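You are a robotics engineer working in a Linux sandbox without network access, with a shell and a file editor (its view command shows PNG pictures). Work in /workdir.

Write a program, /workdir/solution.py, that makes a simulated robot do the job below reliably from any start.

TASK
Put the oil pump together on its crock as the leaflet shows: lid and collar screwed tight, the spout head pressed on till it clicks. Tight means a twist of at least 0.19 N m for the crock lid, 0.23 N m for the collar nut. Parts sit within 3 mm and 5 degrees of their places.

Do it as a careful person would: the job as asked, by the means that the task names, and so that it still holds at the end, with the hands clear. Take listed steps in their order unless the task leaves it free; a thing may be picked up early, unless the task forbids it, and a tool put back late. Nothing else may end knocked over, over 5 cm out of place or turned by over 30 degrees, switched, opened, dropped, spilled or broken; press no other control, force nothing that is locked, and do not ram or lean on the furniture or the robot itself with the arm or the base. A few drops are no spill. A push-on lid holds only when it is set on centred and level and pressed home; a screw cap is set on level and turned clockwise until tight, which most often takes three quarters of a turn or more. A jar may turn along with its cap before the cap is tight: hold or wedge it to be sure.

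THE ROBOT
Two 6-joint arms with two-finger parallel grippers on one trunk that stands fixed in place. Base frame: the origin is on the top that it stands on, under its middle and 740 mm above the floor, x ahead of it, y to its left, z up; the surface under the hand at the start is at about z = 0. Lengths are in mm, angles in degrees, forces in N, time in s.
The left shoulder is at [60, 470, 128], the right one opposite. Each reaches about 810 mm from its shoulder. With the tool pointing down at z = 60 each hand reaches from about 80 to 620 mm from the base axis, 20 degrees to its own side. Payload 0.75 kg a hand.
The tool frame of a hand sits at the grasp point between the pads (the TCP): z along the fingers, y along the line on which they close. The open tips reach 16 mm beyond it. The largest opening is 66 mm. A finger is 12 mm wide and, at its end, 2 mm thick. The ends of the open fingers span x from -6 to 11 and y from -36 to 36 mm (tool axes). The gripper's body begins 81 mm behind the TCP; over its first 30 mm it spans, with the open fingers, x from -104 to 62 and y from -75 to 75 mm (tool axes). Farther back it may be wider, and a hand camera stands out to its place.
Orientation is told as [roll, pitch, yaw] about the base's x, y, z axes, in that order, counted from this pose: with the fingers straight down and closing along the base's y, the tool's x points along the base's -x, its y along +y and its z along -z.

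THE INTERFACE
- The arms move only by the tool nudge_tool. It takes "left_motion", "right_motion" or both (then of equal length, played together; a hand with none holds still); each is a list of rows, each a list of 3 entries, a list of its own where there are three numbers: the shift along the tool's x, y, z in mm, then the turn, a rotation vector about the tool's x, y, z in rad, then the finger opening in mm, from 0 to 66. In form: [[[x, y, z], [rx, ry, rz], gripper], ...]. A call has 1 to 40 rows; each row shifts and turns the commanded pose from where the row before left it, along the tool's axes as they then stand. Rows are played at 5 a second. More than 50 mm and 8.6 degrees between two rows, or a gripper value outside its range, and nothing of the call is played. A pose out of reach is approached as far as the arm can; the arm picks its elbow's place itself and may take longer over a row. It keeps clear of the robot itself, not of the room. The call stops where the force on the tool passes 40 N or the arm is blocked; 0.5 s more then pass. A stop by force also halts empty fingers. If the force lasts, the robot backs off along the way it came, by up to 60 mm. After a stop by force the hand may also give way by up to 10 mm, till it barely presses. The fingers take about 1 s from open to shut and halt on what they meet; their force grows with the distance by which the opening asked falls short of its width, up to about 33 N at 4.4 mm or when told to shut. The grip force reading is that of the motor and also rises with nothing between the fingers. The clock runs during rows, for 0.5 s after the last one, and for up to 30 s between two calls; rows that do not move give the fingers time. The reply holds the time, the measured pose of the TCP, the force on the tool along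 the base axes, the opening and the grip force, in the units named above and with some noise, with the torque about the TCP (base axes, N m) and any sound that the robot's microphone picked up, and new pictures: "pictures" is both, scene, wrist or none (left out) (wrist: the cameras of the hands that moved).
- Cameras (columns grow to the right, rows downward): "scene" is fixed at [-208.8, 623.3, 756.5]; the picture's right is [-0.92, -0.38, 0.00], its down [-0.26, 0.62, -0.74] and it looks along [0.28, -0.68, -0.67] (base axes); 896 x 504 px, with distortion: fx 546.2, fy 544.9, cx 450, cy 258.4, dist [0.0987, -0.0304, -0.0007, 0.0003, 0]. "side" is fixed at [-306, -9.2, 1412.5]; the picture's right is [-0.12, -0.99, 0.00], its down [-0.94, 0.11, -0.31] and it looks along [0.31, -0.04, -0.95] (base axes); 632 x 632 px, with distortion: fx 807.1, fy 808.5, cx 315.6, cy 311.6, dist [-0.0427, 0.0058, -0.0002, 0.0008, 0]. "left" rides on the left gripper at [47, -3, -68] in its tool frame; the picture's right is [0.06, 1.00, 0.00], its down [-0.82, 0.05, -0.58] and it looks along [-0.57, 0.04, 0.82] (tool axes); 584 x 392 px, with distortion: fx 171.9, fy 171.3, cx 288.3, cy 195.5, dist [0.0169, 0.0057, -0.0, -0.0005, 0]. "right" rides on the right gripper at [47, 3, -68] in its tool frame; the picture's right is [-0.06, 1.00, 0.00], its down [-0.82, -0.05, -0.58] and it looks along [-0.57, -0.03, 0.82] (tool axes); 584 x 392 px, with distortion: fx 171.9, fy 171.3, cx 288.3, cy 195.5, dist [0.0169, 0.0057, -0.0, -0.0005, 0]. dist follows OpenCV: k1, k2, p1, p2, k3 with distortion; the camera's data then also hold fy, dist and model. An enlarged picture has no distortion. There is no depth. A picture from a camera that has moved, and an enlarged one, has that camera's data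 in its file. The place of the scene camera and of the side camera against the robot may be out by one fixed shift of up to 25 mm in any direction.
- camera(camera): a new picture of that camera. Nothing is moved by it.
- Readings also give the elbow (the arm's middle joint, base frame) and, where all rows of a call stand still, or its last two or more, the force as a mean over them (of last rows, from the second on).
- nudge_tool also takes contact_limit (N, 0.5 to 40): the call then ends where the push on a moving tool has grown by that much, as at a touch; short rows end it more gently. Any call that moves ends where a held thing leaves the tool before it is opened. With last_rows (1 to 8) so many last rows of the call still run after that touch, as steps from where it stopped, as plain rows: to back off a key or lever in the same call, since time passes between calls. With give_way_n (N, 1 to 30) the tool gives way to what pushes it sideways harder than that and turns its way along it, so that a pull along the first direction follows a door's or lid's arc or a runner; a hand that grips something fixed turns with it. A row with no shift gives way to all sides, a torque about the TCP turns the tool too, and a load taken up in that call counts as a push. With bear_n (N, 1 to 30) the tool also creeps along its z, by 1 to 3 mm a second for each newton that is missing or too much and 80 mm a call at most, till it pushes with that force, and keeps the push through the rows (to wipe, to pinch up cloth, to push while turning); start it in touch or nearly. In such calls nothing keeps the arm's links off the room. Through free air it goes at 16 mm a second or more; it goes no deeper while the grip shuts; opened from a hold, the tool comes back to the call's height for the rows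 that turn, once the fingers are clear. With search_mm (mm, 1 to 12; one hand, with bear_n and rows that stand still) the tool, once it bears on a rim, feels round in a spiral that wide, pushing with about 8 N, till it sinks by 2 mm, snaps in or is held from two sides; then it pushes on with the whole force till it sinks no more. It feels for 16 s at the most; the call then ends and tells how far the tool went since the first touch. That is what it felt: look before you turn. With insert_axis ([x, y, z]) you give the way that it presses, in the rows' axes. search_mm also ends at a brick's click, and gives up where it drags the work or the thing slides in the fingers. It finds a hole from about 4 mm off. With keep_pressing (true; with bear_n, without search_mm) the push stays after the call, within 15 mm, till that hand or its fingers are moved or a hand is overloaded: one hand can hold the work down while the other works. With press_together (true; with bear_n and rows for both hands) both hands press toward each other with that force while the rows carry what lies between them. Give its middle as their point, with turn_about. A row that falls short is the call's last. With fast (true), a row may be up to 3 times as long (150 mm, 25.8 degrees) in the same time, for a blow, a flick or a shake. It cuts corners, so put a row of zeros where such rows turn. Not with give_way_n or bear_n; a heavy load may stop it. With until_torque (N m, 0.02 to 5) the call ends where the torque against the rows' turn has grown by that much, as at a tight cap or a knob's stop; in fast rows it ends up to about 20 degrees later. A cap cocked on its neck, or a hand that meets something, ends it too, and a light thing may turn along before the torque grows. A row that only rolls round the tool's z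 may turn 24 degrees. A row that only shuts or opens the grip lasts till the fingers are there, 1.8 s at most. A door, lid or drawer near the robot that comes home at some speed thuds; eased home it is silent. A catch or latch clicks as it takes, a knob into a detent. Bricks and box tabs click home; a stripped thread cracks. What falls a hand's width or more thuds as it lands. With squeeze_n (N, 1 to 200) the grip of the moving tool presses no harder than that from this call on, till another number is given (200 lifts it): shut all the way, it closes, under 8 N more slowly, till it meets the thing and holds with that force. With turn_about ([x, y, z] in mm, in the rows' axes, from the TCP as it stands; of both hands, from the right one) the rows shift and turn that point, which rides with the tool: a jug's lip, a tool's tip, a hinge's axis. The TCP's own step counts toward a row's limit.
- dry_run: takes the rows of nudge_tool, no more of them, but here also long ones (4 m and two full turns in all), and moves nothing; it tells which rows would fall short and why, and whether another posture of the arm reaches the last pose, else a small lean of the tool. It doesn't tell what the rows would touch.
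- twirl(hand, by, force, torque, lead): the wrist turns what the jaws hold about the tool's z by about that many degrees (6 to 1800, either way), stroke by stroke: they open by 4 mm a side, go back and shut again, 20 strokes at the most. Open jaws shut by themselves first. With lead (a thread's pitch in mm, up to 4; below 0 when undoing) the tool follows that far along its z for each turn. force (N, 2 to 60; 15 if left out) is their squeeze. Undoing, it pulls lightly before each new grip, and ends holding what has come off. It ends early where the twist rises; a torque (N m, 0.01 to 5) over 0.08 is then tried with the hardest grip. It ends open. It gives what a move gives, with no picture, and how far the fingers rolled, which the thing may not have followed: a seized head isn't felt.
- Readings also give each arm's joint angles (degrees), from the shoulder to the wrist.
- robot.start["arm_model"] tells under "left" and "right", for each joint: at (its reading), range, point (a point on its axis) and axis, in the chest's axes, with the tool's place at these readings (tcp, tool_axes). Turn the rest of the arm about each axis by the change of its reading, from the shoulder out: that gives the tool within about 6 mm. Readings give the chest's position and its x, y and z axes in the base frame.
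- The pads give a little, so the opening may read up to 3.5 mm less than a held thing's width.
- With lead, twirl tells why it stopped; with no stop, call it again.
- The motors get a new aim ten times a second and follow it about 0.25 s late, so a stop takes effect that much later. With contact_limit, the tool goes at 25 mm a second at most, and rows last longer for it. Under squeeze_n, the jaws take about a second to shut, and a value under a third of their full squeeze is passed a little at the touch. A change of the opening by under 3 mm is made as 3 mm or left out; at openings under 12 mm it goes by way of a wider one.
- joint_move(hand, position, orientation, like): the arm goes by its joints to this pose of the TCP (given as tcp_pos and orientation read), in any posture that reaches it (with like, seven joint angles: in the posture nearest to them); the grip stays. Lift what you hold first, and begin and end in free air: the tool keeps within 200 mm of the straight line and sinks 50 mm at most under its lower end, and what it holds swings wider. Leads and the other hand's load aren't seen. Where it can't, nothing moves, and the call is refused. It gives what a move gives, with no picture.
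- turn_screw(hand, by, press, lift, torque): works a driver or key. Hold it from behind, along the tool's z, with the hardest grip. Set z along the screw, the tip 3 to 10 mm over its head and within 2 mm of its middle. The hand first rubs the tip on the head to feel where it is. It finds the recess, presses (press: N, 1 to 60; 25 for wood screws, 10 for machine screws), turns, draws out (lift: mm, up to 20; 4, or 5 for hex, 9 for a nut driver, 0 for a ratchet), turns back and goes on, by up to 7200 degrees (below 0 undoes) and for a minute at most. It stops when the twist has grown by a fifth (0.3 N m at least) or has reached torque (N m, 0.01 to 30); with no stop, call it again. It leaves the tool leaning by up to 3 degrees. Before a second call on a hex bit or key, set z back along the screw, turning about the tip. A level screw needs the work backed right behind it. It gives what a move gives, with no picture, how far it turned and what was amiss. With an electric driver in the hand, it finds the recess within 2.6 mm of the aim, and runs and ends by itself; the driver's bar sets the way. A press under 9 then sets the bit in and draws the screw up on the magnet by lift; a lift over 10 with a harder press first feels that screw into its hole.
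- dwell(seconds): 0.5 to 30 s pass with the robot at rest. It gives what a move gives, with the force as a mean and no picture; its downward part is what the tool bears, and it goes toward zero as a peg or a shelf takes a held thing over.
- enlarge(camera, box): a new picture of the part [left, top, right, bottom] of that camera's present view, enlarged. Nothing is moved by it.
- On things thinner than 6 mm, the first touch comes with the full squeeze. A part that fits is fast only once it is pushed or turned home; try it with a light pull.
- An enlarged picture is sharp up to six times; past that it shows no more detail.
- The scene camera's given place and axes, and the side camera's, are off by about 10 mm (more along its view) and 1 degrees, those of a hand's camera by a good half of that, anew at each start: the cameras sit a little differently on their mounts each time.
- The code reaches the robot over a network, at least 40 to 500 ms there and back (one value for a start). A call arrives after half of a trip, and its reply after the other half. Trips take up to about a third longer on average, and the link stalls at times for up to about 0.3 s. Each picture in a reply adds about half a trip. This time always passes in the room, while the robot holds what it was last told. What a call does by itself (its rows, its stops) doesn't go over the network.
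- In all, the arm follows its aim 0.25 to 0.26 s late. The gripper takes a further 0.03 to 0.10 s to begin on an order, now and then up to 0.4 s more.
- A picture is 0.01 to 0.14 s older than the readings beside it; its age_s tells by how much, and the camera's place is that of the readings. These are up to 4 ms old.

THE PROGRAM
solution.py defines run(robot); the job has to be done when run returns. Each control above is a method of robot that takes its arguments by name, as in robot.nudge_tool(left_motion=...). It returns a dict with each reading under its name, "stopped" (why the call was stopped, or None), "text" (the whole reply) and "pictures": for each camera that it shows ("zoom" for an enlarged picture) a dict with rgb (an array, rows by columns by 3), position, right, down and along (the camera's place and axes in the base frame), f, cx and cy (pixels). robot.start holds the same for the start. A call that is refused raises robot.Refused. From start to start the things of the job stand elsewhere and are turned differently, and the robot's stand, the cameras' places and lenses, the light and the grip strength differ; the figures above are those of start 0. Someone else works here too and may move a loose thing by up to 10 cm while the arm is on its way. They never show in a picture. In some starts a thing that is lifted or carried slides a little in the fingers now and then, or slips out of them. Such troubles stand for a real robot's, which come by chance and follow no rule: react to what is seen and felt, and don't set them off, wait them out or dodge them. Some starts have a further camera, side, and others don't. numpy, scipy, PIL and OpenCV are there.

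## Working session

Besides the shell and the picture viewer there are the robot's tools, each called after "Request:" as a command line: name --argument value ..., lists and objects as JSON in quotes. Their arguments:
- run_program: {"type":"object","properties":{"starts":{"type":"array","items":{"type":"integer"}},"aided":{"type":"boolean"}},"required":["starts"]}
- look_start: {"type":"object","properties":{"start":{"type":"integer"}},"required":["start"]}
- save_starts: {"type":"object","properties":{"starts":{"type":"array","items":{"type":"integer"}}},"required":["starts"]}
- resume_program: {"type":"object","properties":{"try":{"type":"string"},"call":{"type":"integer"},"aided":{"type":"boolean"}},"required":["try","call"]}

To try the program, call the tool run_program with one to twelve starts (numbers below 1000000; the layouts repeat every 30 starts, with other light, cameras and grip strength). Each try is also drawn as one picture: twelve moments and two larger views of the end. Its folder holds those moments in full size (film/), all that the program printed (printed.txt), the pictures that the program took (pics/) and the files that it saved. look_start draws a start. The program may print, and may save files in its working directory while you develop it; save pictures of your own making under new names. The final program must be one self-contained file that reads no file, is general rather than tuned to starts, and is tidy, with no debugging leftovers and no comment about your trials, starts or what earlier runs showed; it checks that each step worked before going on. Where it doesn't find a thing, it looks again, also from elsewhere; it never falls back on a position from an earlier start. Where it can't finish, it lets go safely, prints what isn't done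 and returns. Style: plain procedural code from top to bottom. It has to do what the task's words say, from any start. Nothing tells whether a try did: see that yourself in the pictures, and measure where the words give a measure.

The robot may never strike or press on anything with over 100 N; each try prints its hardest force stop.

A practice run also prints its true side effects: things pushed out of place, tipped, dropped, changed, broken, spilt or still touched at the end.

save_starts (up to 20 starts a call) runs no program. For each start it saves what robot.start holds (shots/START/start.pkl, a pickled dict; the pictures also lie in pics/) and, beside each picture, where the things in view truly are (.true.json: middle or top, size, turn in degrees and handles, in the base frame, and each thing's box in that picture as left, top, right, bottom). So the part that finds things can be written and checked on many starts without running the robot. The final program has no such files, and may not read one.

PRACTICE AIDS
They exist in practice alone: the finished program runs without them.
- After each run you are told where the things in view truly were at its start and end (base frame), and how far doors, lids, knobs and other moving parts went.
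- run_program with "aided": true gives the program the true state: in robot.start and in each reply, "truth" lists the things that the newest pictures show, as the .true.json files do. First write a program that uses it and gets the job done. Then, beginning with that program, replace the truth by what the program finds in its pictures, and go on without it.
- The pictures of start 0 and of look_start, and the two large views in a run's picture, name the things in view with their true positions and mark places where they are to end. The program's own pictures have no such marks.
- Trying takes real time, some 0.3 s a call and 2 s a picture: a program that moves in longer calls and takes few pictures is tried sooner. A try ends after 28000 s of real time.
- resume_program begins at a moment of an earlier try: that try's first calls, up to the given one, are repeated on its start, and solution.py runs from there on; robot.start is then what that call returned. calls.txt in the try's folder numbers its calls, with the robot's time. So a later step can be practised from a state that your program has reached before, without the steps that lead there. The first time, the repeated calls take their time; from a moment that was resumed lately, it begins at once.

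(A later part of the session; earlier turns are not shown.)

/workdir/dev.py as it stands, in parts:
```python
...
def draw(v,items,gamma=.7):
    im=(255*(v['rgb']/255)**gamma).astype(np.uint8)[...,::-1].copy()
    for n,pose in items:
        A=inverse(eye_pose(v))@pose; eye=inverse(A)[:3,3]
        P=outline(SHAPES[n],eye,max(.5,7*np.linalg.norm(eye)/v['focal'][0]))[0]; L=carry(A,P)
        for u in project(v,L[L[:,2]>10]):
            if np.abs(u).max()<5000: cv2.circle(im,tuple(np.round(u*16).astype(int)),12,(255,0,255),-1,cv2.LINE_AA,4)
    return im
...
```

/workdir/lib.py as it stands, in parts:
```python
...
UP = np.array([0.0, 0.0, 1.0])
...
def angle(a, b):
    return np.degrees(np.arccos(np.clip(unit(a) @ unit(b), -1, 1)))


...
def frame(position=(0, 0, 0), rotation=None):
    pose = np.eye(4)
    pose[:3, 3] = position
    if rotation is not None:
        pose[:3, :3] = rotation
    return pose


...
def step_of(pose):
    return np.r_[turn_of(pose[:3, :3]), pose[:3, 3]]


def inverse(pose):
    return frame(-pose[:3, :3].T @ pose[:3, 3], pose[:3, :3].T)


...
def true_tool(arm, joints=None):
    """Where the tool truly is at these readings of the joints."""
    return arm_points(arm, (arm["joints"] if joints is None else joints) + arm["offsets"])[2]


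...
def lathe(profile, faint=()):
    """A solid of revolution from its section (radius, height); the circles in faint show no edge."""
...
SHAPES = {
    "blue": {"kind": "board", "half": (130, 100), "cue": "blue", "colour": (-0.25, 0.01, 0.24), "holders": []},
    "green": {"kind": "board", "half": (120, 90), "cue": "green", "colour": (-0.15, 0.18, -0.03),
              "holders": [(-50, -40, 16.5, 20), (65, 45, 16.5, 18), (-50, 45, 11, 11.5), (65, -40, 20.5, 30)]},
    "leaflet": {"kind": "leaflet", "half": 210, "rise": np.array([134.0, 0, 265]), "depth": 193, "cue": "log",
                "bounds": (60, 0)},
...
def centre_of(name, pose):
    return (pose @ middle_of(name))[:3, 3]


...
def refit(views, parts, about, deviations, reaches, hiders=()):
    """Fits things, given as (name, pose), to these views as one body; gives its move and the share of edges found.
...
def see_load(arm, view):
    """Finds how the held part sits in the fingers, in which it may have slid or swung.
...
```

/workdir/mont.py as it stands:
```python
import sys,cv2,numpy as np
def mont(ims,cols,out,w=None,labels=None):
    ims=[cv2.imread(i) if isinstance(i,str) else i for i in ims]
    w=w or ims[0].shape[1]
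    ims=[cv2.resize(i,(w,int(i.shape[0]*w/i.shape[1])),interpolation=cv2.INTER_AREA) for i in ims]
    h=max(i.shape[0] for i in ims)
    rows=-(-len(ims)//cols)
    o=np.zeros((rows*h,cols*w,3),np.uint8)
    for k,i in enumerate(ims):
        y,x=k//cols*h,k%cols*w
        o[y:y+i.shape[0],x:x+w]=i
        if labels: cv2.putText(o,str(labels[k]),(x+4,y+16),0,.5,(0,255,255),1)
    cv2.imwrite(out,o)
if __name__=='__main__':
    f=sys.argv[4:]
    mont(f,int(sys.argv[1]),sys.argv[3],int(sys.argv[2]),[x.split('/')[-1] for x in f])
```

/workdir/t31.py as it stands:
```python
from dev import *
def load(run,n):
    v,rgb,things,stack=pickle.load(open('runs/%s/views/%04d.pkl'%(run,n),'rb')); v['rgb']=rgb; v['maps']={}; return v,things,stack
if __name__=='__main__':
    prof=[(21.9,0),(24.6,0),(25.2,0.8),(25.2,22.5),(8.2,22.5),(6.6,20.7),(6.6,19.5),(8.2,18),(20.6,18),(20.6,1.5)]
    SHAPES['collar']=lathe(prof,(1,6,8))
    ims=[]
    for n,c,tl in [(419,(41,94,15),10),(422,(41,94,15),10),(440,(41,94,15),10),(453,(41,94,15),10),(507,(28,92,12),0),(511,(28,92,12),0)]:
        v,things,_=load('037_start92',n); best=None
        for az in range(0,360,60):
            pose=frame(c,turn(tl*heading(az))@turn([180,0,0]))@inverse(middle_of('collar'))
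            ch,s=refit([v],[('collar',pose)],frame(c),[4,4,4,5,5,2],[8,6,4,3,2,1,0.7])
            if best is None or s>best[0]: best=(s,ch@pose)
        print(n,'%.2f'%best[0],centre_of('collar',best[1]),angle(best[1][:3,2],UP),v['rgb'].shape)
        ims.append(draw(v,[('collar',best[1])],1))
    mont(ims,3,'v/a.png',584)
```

```bash
cd /workdir; awk '/===== rod/{c++} c==1' runs/038_start133/trace.txt | grep -v "(fit)" | head -70 | cut -c1-220
```

```text
[565] ===== rod
[571]   score rod 3 0.57 [ 236.4 -207.4    8.1] tilt 0 sunk 8.1
[571]   score rod 3 0.45 [ 122.5 -293.5    8. ] tilt 0 sunk 8.0
[571]   score rod 3 0.82 [ 159.3 -290.3   25.4] tilt 95 sunk 2.7
[571]   score rod 3 0.52 [  88.5 -208.9   16.4] tilt 96 sunk 7.6
[573]   fit rod [-0.  -0.   0.   0.1  1.6 -0. ] 0.85 at [ 159.4 -288.7   25.4]
[573]   fit rod [ 1.9  2.   1.3  0.2  0.8 -4.1] 0.86 at [ 160.5 -287.2   19. ]
[573]   score rod 1 1.10 [ 160.5 -287.2   19. ] tilt 92 sunk 1.5
[573]   fit rod [ 1.9  2.   1.3  0.3  2.4 -4.1] 0.86 at [ 160.5 -287.2   19. ]
[573]   score rod 1 1.10 [ 160.5 -287.2   19. ] tilt 92 sunk 1.5
[573]   fit rod [-0.  -0.   0.   5.7 -4.  -0. ] 0.86 at [ 159.5 -288.5   24.7]
[573]   score rod 1 1.10 [ 160.5 -287.2   19. ] tilt 92 sunk 1.5
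[573]   score rod 1 1.10 [ 160.5 -287.2   19.1] tilt 92 sunk 1.5
[573]   score rod 1 0.95 [ 165.8 -293.2   22.5] tilt 94 sunk 1.6
[573]   score rod 1 0.95 [ 165.8 -293.2   22.4] tilt 94 sunk 1.5
[573]   score rod 1 0.71 [  93.7 -221.    13.8] tilt 88 sunk 6.2
[573]   score rod 1 0.68 [  94.8 -223.3   18.7] tilt 87 sunk 1.3
[574] plan rod right price 34.8 straight depth 13 lean 96 tilt 4 60 36 [ 70.9  -9.9 143.    7.1  47.  110.2] 2.3s
[576]   fit rod [-0.  -0.  -0.   0.  -1.8  0. ] 0.80 at [ 160.5 -289.    19. ]
[576]   score rod 1 1.00 [ 160.2 -288.9   20.5] tilt 95 sunk 1.2
[576]   score rod 1 0.98 [ 159.6 -288.3   21.9] tilt 95 sunk 0.5
[576]   score rod 1 0.87 [ 158.1 -286.8   24.9] tilt 104 sunk 11.3
[576]   score rod 1 0.87 [ 158.  -286.7   25.1] tilt 104 sunk 11.6
[576]   score rod 1 0.90 [ 162.7 -291.3   22.5] tilt 93 sunk 1.7
[576]   score rod 1 0.92 [ 164.6 -293.4   18.2] tilt 92 sunk 2.3
[576]   score rod 1 0.61 [  92.3 -221.3   13. ] tilt 86 sunk 7.0
[576]   score rod 1 0.48 [  94.2 -223.9   -6.9] tilt 71 sunk 26.3
[578]   settle 2 [ -0.3   1.2 -19.1] -> [-0.   0.5 -0.2  0.6  0.2 -4.9]
[584]   glide True 68->36 now 36.3 lag [ 1.6 -1.2 -0.  -0.6 -0.1 -0.1] lat 0.7 Fz [4, 3, 5, 4, 5, 4]
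[587]   glide True 36->28 now 27.8 lag [ 0.1  0.5 -0.6] lat 0.5 Fz [4, 4, 3]
[587]   settle 0 [ 0.1 -0.2  0.6] -> [ 0.2  0.   0.   0.1 -0.2  0.6]
[588]   grip 0 -> 10.6 23.8
[592]   glide True 27->51 now 50.4 lag [0.2 0.2 0.6 0.9] lat 3.3 Fz [-7, -7, -7, -7]
[597]   glide True 50->80 now 80.0 lag [-1.3  0.4  0.5  0.8  0.5] lat 0.8 Fz [-8, -7, -7, -6, -5]
[598]   fit rod [-0.1 -2.  -1.8  0.3  0.2  1.1] 0.46 at [ 162.4 -286.8   74.2]
[598]   fit rod [-0.5 -6.  -2.7  4.5  1.   1.9] 0.47 at [ 158.4 -280.6   96.9]
[598]   fit rod [-0.6  0.5 -1.9  2.4  0.6 -1.6] 0.56 at [ 160.3 -284.    87.1]
[598]   truth rod [121.0, -253.0, 70.0] yaw -117.0 tilt 94 [52.0, 87.0] {}
[603]   glide True 80->110 now 109.8 lag [ 0.   0.3 -0.9 -1.3  0.1] lat 1.9 Fz [-8, -7, -7, -3, -5]
[605]   fit rod [-0.3 -1.1 -1.1  4.   0.4 -2.5] 0.48 at [ 160.4 -284.3   69.7]
[605]   fit rod [ 0.2  2.7 -1.5  4.9  0.  -3.9] 0.48 at [ 158.9 -282.6   70.7]
[605]   fit rod [ 0.3  7.8  0.2 -1.7 -0.2 -1.1] 0.53 at [ 158.4 -285.    52.3]
[610]   settle 5 [-2.2 -2.2  4.3] -> [-0.1 -1.  -0.4  0.6 -0.1 -0.6]
[614]   glide True 50->26 now 26.0 lag [ 1.9  1.6 -0.8 -0.5] lat 1.9 Fz [3, 4, 5, 5]
[619]   glide True 26->16 now 16.0 lag [ 0.3  0.6  0.4  0.5 -0.4] lat 1.0 Fz [2, 4, 4, 6, 6]
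[620]   grip 36 -> 35.7 0.0
[625]   glide True 32->62 now 62.4 lag [-0.5  0.6  1.3 -0.5 -0.7] lat 1.1 Fz [-5, -8, -7, -7, -6]
[625] KEPT w_rod_625
```

```bash
cd /workdir; cat pics.py; ls runs/038_start133/s | tr '\n' ' ' | cut -c1-1500
```

```text
import sys,cv2
from mont import mont
ims=[]; run=None
for a in sys.argv[2:]:
    if '_' in a: run=a; continue
    ims.append(cv2.resize(cv2.imread('runs/%s/s/%04d.jpg'%(run,int(a))),(584,392)))
c=int(sys.argv[1]); mont(ims,c,'v/a.png',min(584,1760//c))
0037.jpg 0039.jpg 0042.jpg 0071.jpg 0073.jpg 0075.jpg 0113.jpg 0115.jpg 0116.jpg 0118.jpg 0121.jpg 0122.jpg 0124.jpg 0125.jpg 0127.jpg 0138.jpg 0140.jpg 0142.jpg 0180.jpg 0181.jpg 0183.jpg 0185.jpg 0188.jpg 0190.jpg 0191.jpg 0193.jpg 0204.jpg 0206.jpg 0208.jpg 0246.jpg 0248.jpg 0249.jpg 0251.jpg 0254.jpg 0256.jpg 0257.jpg 0259.jpg 0270.jpg 0272.jpg 0274.jpg 0275.jpg 0313.jpg 0315.jpg 0317.jpg 0320.jpg 0321.jpg 0323.jpg 0324.jpg 0326.jpg 0337.jpg 0339.jpg 0341.jpg 0379.jpg 0381.jpg 0382.jpg 0384.jpg 0387.jpg 0389.jpg 0391.jpg 0402.jpg 0404.jpg 0406.jpg 0444.jpg 0446.jpg 0448.jpg 0451.jpg 0452.jpg 0454.jpg 0456.jpg 0461.jpg 0465.jpg 0494.jpg 0497.jpg 0519.jpg 0521.jpg 0541.jpg 0544.jpg 0573.jpg 0576.jpg 0598.jpg 0605.jpg 0627.jpg 0631.jpg 0654.jpg 0661.jpg 0680.jpg 0684.jpg 0708.jpg 0715.jpg 0735.jpg 0739.jpg 0764.jpg 0771.jpg 0800.jpg 0804.jpg 0826.jpg 0833.jpg 0853.jpg 0857.jpg 0879.jpg 0886.jpg 0906.jpg 0909.jpg 0909c.jpg 0938.jpg 0938c.jpg 0939.jpg 0939c.jpg 0942.jpg 0942c.jpg 0943.jpg 0943c.jpg 0947.jpg 0947c.jpg 0948.jpg 0948c.jpg 0951.jpg 0951c.jpg 0973.jpg 0975.jpg 0996.jpg 0999.jpg 1029.jpg 1030.jpg 1032.jpg 1034.jpg 1072.jpg 1074.jpg 1076.jpg 1079.jpg 1082.jpg 1085.jpg 1096.jpg 1098.jpg 1100.jpg 1138.jpg 1140.jpg 1142.jpg 1145.jpg 1148.jpg 1151.jpg 1162.jpg 1164.jpg 1165.jpg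 1167.jpg 1205.jpg 1207.jpg 1209.jpg 1212.jpg 1215.jpg 1218.jpg 1229.jpg 1231.jpg 1233.jpg 1271.jpg 1273.jpg 1275.jpg 1278.jpg 1281.jpg 1284.jpg 1295.jpg 1297.jpg 1299.jpg 1337.jpg 1339.jpg 1341.jp
```

```bash
cd /workdir; python pics.py 3 038_start133 573 576 598 605 654 826
```

```text
(no output)
```

View /workdir/v/a.png

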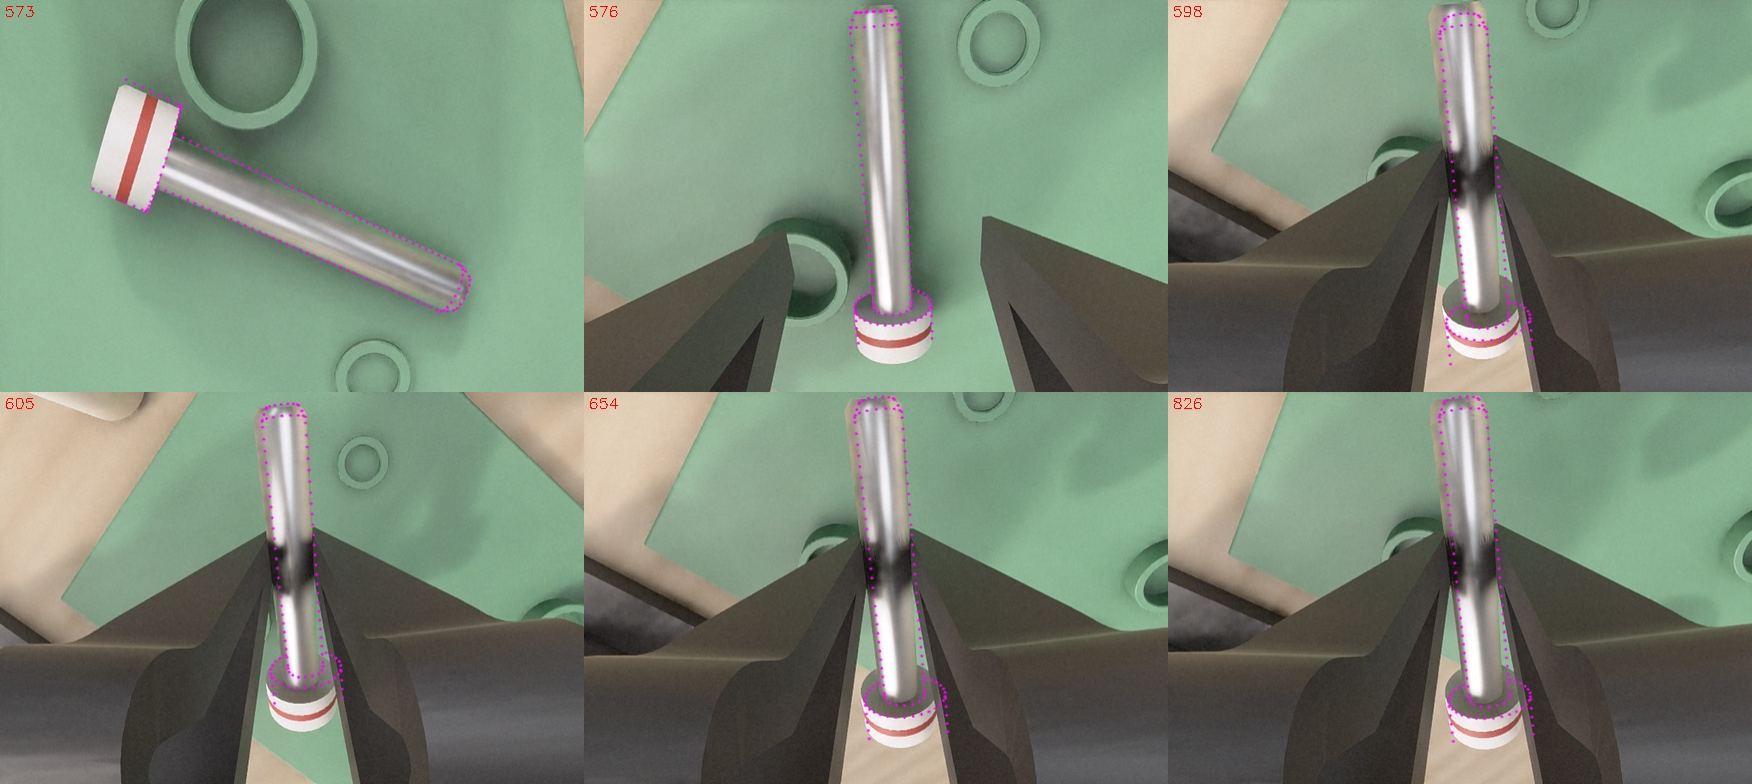

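```bash
cd /workdir; cat > t32.py <<'E'
from dev import *
from t31 import load
import glob
w,T,_,_=pickle.load(open('runs/038_start133/w_rod_625.pkl','rb')); print(T['rod'])
v,things,_=load('038_start133',573)
p=things['rod']
for lo,hi in ((5,9),(5.3,8.7),(4.5,9.5),(5.5,8.5)):
  for top in (94,95,96):
    SHAPES['whole rod']=lathe([(0,0),(12,0),(12,lo),(12,hi),(12,14),(6,14),(6,top-2),(4.5,top),(0,top)])
    c,s=refit([v],[('whole rod',p)],frame(centre_of('rod',p)),[4,4,4,5,5,2],[8,6,4,3,2,1,.7,.5]); q=c@p
    print(lo,hi,top,'%.3f'%s,centre_of('rod',q),angle(q[:3,2],UP))
SHAPES['whole rod']=lathe([(0,0),(12,0),(12,5.3),(12,8.7),(12,14),(6,14),(6,93),(4.5,95),(0,95)])
c,s=refit([v],[('whole rod',p)],frame(centre_of('rod',p)),[4,4,4,5,5,2],[8,6,4,3,2,1,.7,.5]); q=c@p
mont([draw(v,[('whole rod',q)],1)],1,'v/a.png',1400)
E
python t32.py
```

```text
{'name': 'piston rod', 'centre': [121.0, -256.0, 17.0], 'size': [24.0, 24.0, 95.0], 'yaw': -118.0, 'tilt': 94, 'foot_top_z': [0.0, 35.0]}Traceback (most recent call last):
  File "/workdir/t32.py", line 6, in <module>
    p=things['rod']
      ~~~~~~^^^^^^^
KeyError: 'rod'
```

View /workdir/v/a.png

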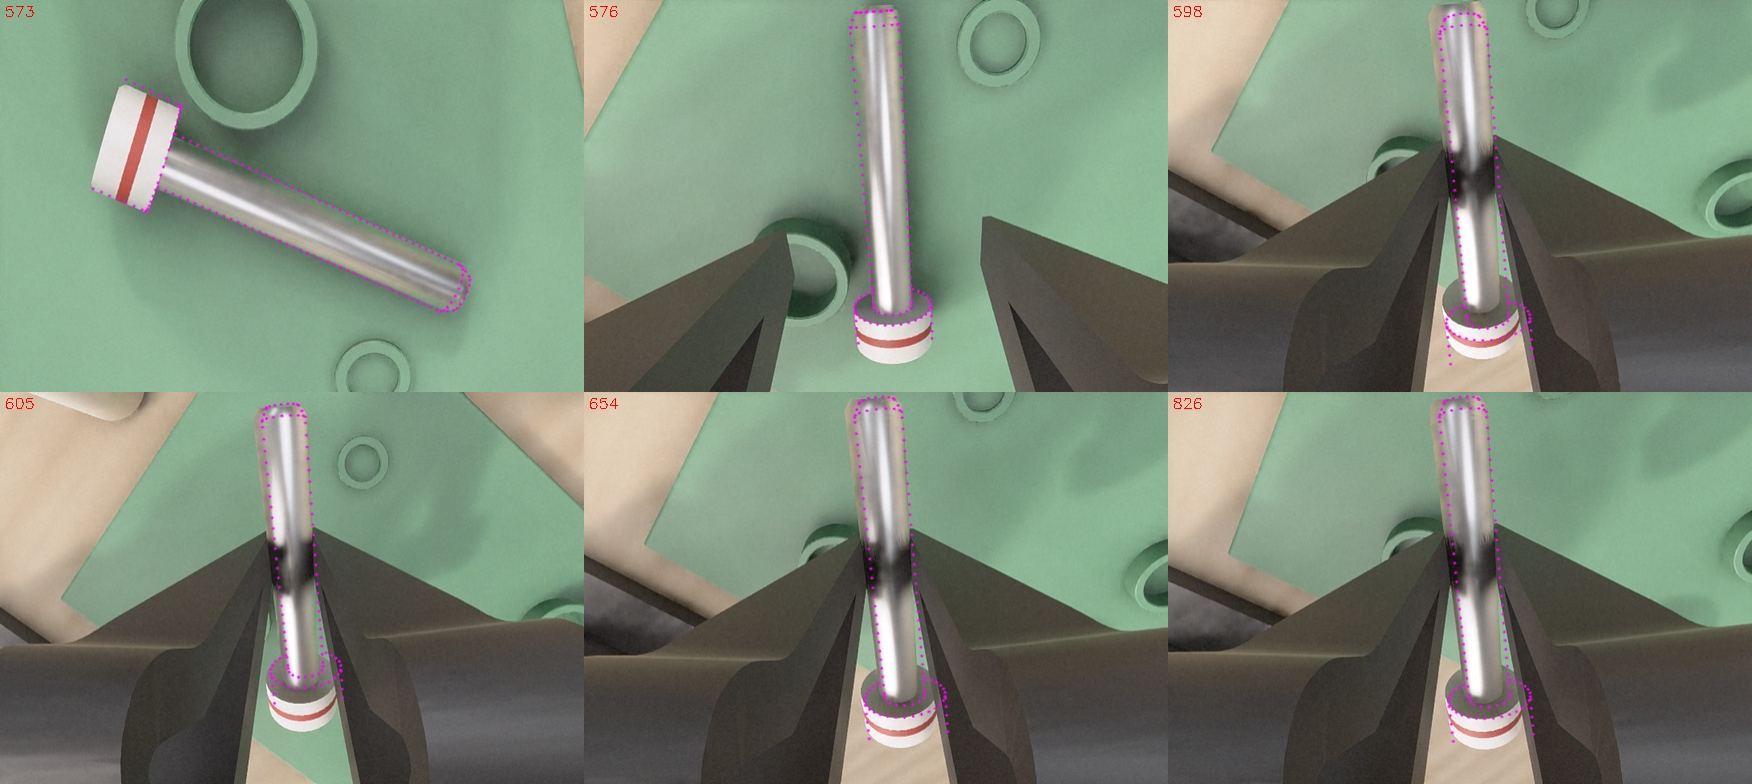

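```bash
cd /workdir; sed -i "s/^p=things\['rod'\]/p=load('038_start133',576)[1]['rod']/" t32.py; python t32.py
```

```text
{'name': 'piston rod', 'centre': [121.0, -256.0, 17.0], 'size': [24.0, 24.0, 95.0], 'yaw': -118.0, 'tilt': 94, 'foot_top_z': [0.0, 35.0]}
5 9 94 0.723 [ 126.3 -254.2   19.7] 91.87047959784583
5 9 95 0.738 [ 126.7 -253.9   17.4] 91.9207635636179
5 9 96 0.712 [ 127.1 -253.7   15. ] 92.05006541769568
5.3 8.7 94 0.739 [ 126.3 -254.1   19.8] 92.26408025880357
5.3 8.7 95 0.754 [ 126.7 -253.9   17.5] 92.41773985125718
5.3 8.7 96 0.735 [ 127.1 -253.8   15.5] 93.33279152719139
4.5 9.5 94 0.674 [ 126.3 -254.1   19.6] 91.92042071235538
4.5 9.5 95 0.689 [ 126.7 -253.9   17.3] 92.05506183611338
4.5 9.5 96 0.666 [ 127.1 -253.7   14.9] 92.25177618642483
5.5 8.5 94 0.724 [ 126.3 -254.1   19.5] 92.355079931024
5.5 8.5 95 0.745 [ 126.7 -253.8   17.1] 92.77803517091084
5.5 8.5 96 0.755 [ 127.1 -253.6   14.9] 93.3903975668604
```

View /workdir/v/a.png

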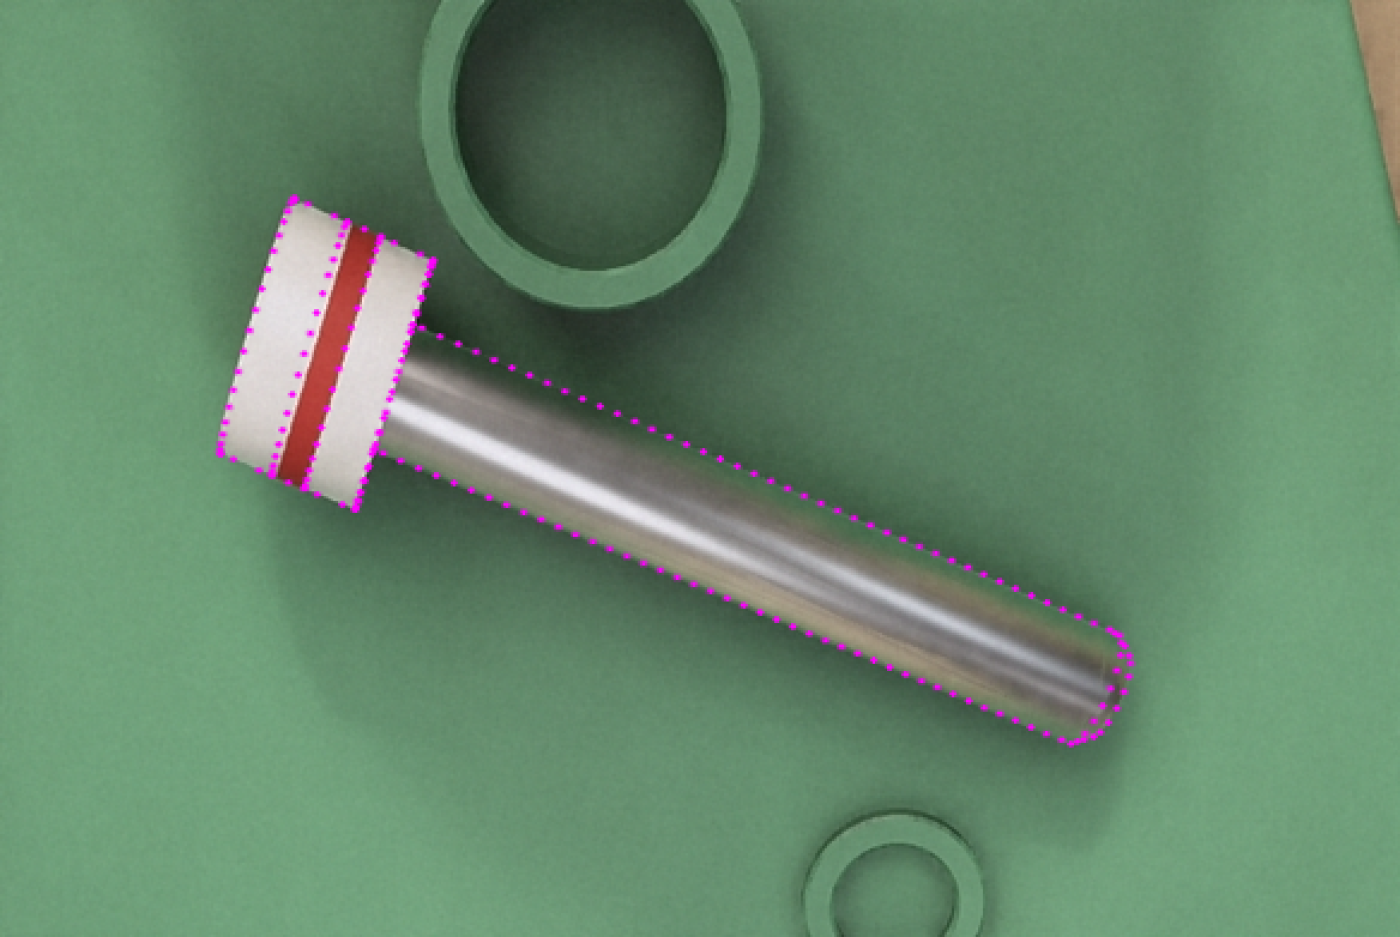

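```bash
cd /workdir; cat > t33.py <<'E'
from dev import *
from t31 import load
import glob,re,copy
OLD=SHAPES['rod']; NEW=lathe([(0,0),(12,0),(12,6),(12,9),(12,14),(6,14),(6,93),(4.5,95),(0,95)])
ims=[]
for run in sys.argv[1:]:
    ns=sorted({int(m) for m in re.findall(r'\[(\d+)\]   fit rod ',open(f'runs/{run}/trace.txt').read())})
    for n in ns:
        v,things,_=load(run,n); L=v['arm']['load']
        if not L or L['name']!='rod': continue
        out=[]
        for S in (OLD,NEW):
            SHAPES['rod']=S; a=v['arm']; a['load']=copy.deepcopy(L); sc=[]
            old=lib.refit
            def rf(*x,**k):
                r=old(*x,**k); sc.append(r[1]); return r
            lib.refit=rf; lib.see_load(a,v); lib.refit=old
            p=true_tool(a,v['joints'])@a['load']['held']; d=step_of(inverse(L['grasped'])@a['load']['held'])
            out.append('%.2f n%2d tilt %5.1f dturn %4.1f dfoot %4.1f'%(max(sc),len(sc),angle(p[:3,2],UP),angle(L['grasped'][:3,2],a['load']['held'][:3,2]),np.linalg.norm(d[3:])))
        print(run,n,'lean %.0f'%angle(L['held'][:3,2],-UP),' | '.join(out),flush=True)
        ims.append(draw(v,[('rod',p)],1))
mont(ims[::max(1,len(ims)//12)][:12],4,'v/a.png',440)
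E
timeout 550 python t33.py 038_start120 038_start121 038_start123 038_start133 038_start138 038_start131
```

```text
038_start120 315 lean 96 0.52 n10 tilt 100.0 dturn  5.3 dfoot  1.9 | 0.52 n10 tilt  99.6 dturn  4.9 dfoot  2.2
038_start120 322 lean 101 0.56 n10 tilt 115.2 dturn 26.2 dfoot 25.0 | 0.47 n10 tilt  95.5 dturn  6.0 dfoot  4.3
038_start120 377 lean 96 0.66 n 1 tilt  94.8 dturn  0.2 dfoot  2.7 | 0.70 n 1 tilt  93.4 dturn  1.5 dfoot  3.1
038_start120 384 lean 96 0.62 n 1 tilt  94.4 dturn  0.5 dfoot  2.7 | 0.67 n 1 tilt  93.9 dturn  1.1 dfoot  2.9
038_start120 432 lean 96 0.41 n10 tilt 109.0 dturn 14.3 dfoot 11.0 | 0.44 n10 tilt  93.3 dturn  1.5 dfoot  3.0
038_start120 439 lean 110 0.43 n10 tilt  88.4 dturn  7.6 dfoot 16.4 | 0.39 n10 tilt  88.1 dturn  7.4 dfoot 23.8
038_start120 495 lean 96 0.45 n10 tilt 100.6 dturn  6.5 dfoot  2.3 | 0.41 n10 tilt  97.3 dturn  3.3 dfoot  4.9
038_start120 502 lean 102 0.46 n10 tilt 110.7 dturn 22.8 dfoot 17.2 | 0.39 n10 tilt  91.1 dturn  3.2 dfoot  5.0
038_start121 278 lean 84 0.47 n10 tilt  99.7 dturn  5.4 dfoot  9.1 | 0.72 n 1 tilt  94.7 dturn  1.0 dfoot  1.5
038_start121 309 lean 88 0.50 n10 tilt  98.4 dturn 15.0 dfoot 11.8 | 0.48 n10 tilt  83.8 dturn  1.3 dfoot  2.2
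038_start121 361 lean 96 0.60 n 1 tilt  94.5 dturn  1.8 dfoot  1.9 | 0.66 n 1 tilt  95.1 dturn  1.1 dfoot  1.6
038_start121 368 lean 95 0.64 n 1 tilt  94.9 dturn  1.9 dfoot  2.1 | 0.68 n 1 tilt  95.3 dturn  1.5 dfoot  1.8
038_start121 411 lean 96 0.65 n 1 tilt  94.2 dturn  1.8 dfoot  2.2 | 0.67 n 1 tilt  94.9 dturn  1.1 dfoot  1.9
038_start121 418 lean 94 0.64 n 1 tilt  94.8 dturn  2.0 dfoot  2.4 | 0.68 n 1 tilt  95.3 dturn  1.4 dfoot  2.0
038_start123 329 lean 96 0.49 n10 tilt  99.3 dturn  4.0 dfoot  4.6 | 0.44 n10 tilt  95.7 dturn  1.3 dfoot  2.0
038_start123 336 lean 100 0.49 n10 tilt  92.7 dturn  2.5 dfoot  3.9 | 0.45 n10 tilt  90.7 dturn  1.5 dfoot  2.1
038_start123 400 lean 108 0.46 n10 tilt 105.7 dturn 12.5 dfoot 13.0 | 0.36 n10 tilt  88.7 dturn  4.5 dfoot  3.7
038_start123 407 lean 120 0.42 n10 tilt  94.2 dturn 14.1 dfoot 17.6 | 0.44 n10 tilt  94.6 dturn 14.5 dfoot 16.7
038_start123 457 lean 109 0.50 n10 tilt 106.6 dturn 11.2 dfoot 11.2 | 0.44 n10 tilt  93.2 dturn  3.1 dfoot  7.8
038_start123 464 lean 120 0.47 n10 tilt  92.9 dturn  9.1 dfoot  7.9 | 0.45 n10 tilt  84.3 dturn  2.1 dfoot  5.7
038_start133 598 lean 96 0.56 n10 tilt 114.4 dturn 19.6 dfoot 14.5 | 0.50 n10 tilt 117.1 dturn 22.2 dfoot 14.1
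038_start133 605 lean 115 0.53 n10 tilt  86.3 dturn 11.8 dfoot  3.2 | 0.50 n10 tilt  95.3 dturn 20.9 dfoot  8.9
038_start133 654 lean 96 0.61 n10 tilt 111.8 dturn 16.3 dfoot  9.0 | 0.49 n10 tilt  96.7 dturn  2.3 dfoot  2.3
038_start133 661 lean 112 0.52 n10 tilt  94.5 dturn 16.0 dfoot  9.0 | 0.51 n10 tilt  99.6 dturn 21.1 dfoot 14.8
038_start133 708 lean 96 0.52 n10 tilt 111.4 dturn 16.5 dfoot  9.0 | 0.48 n10 tilt 116.5 dturn 21.6 dfoot 14.0
038_start133 715 lean 112 0.50 n10 tilt  96.5 dturn 18.5 dfoot 13.5 | 0.49 n10 tilt 102.5 dturn 24.5 dfoot 16.2
038_start133 764 lean 96 0.55 n10 tilt 112.6 dturn 17.5 dfoot  9.4 | 0.43 n10 tilt  94.3 dturn  1.4 dfoot  1.8
038_start133 771 lean 114 0.49 n10 tilt  77.2 dturn  0.3 dfoot 18.5 | 0.44 n10 tilt  97.5 dturn 20.3 dfoot  8.8
038_start133 826 lean 96 0.58 n10 tilt  97.5 dturn  3.1 dfoot  3.1 | 0.48 n10 tilt  97.2 dturn  2.8 dfoot  2.8
038_start133 833 lean 98 0.52 n10 tilt  96.6 dturn  5.2 dfoot  4.4 | 0.47 n10 tilt  92.3 dturn  1.7 dfoot  2.8
038_start133 879 lean 96 0.56 n10 tilt 111.1 dturn 16.3 dfoot  8.4 | 0.64 n 1 tilt  93.9 dturn  1.3 dfoot  0.9
038_start133 886 lean 112 0.46 n10 tilt  95.0 dturn 16.9 dfoot 11.8 | 0.44 n10 tilt  80.4 dturn  3.5 dfoot  4.2
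038_start138 344 lean 96 0.62 n10 tilt 103.8 dturn 12.5 dfoot 16.8 | 0.59 n10 tilt  92.7 dturn  1.4 dfoot  0.7
038_start138 351 lean 109 0.41 n10 tilt  99.2 dturn 21.1 dfoot 24.5 | 0.37 n10 tilt  83.5 dturn  5.5 dfoot  4.0
038_start138 399 lean 96 0.69 n10 tilt  94.4 dturn  3.0 dfoot  2.5 | 0.62 n 1 tilt  92.7 dturn  1.4 dfoot  0.5
038_start138 406 lean 99 0.54 n10 tilt 101.9 dturn 14.1 dfoot 17.4 | 0.63 n 1 tilt  88.8 dturn  1.0 dfoot  0.4
038_start138 474 lean 96 0.65 n10 tilt  94.3 dturn  3.2 dfoot  2.2 | 0.62 n 1 tilt  92.3 dturn  1.2 dfoot  0.2
038_start138 481 lean 99 0.53 n10 tilt  95.1 dturn  7.5 dfoot  9.1 | 0.62 n10 tilt  88.7 dturn  1.1 dfoot  0.4
038_start138 529 lean 96 0.68 n 1 tilt  93.9 dturn  2.6 dfoot  2.2 | 0.65 n 1 tilt  92.3 dturn  1.0 dfoot  0.5
038_start138 536 lean 99 0.68 n10 tilt  89.4 dturn  1.5 dfoot  0.3 | 0.62 n 1 tilt  88.9 dturn  1.0 dfoot  0.4
038_start131 392 lean 84 0.73 n 1 tilt  94.4 dturn  0.8 dfoot  0.8 | 0.74 n 1 tilt  94.4 dturn  0.7 dfoot  0.7
038_start131 399 lean 83 0.69 n 1 tilt  94.4 dturn  0.5 dfoot  0.5 | 0.74 n 1 tilt  94.0 dturn  0.9 dfoot  0.9
038_start131 443 lean 84 0.68 n10 tilt  90.2 dturn  5.0 dfoot 11.0 | 0.73 n10 tilt  90.4 dturn  4.9 dfoot 11.0
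```

```bash
cd /workdir; timeout 550 python t33.py 038_start133 >/dev/null
```

```text
(no output)
```

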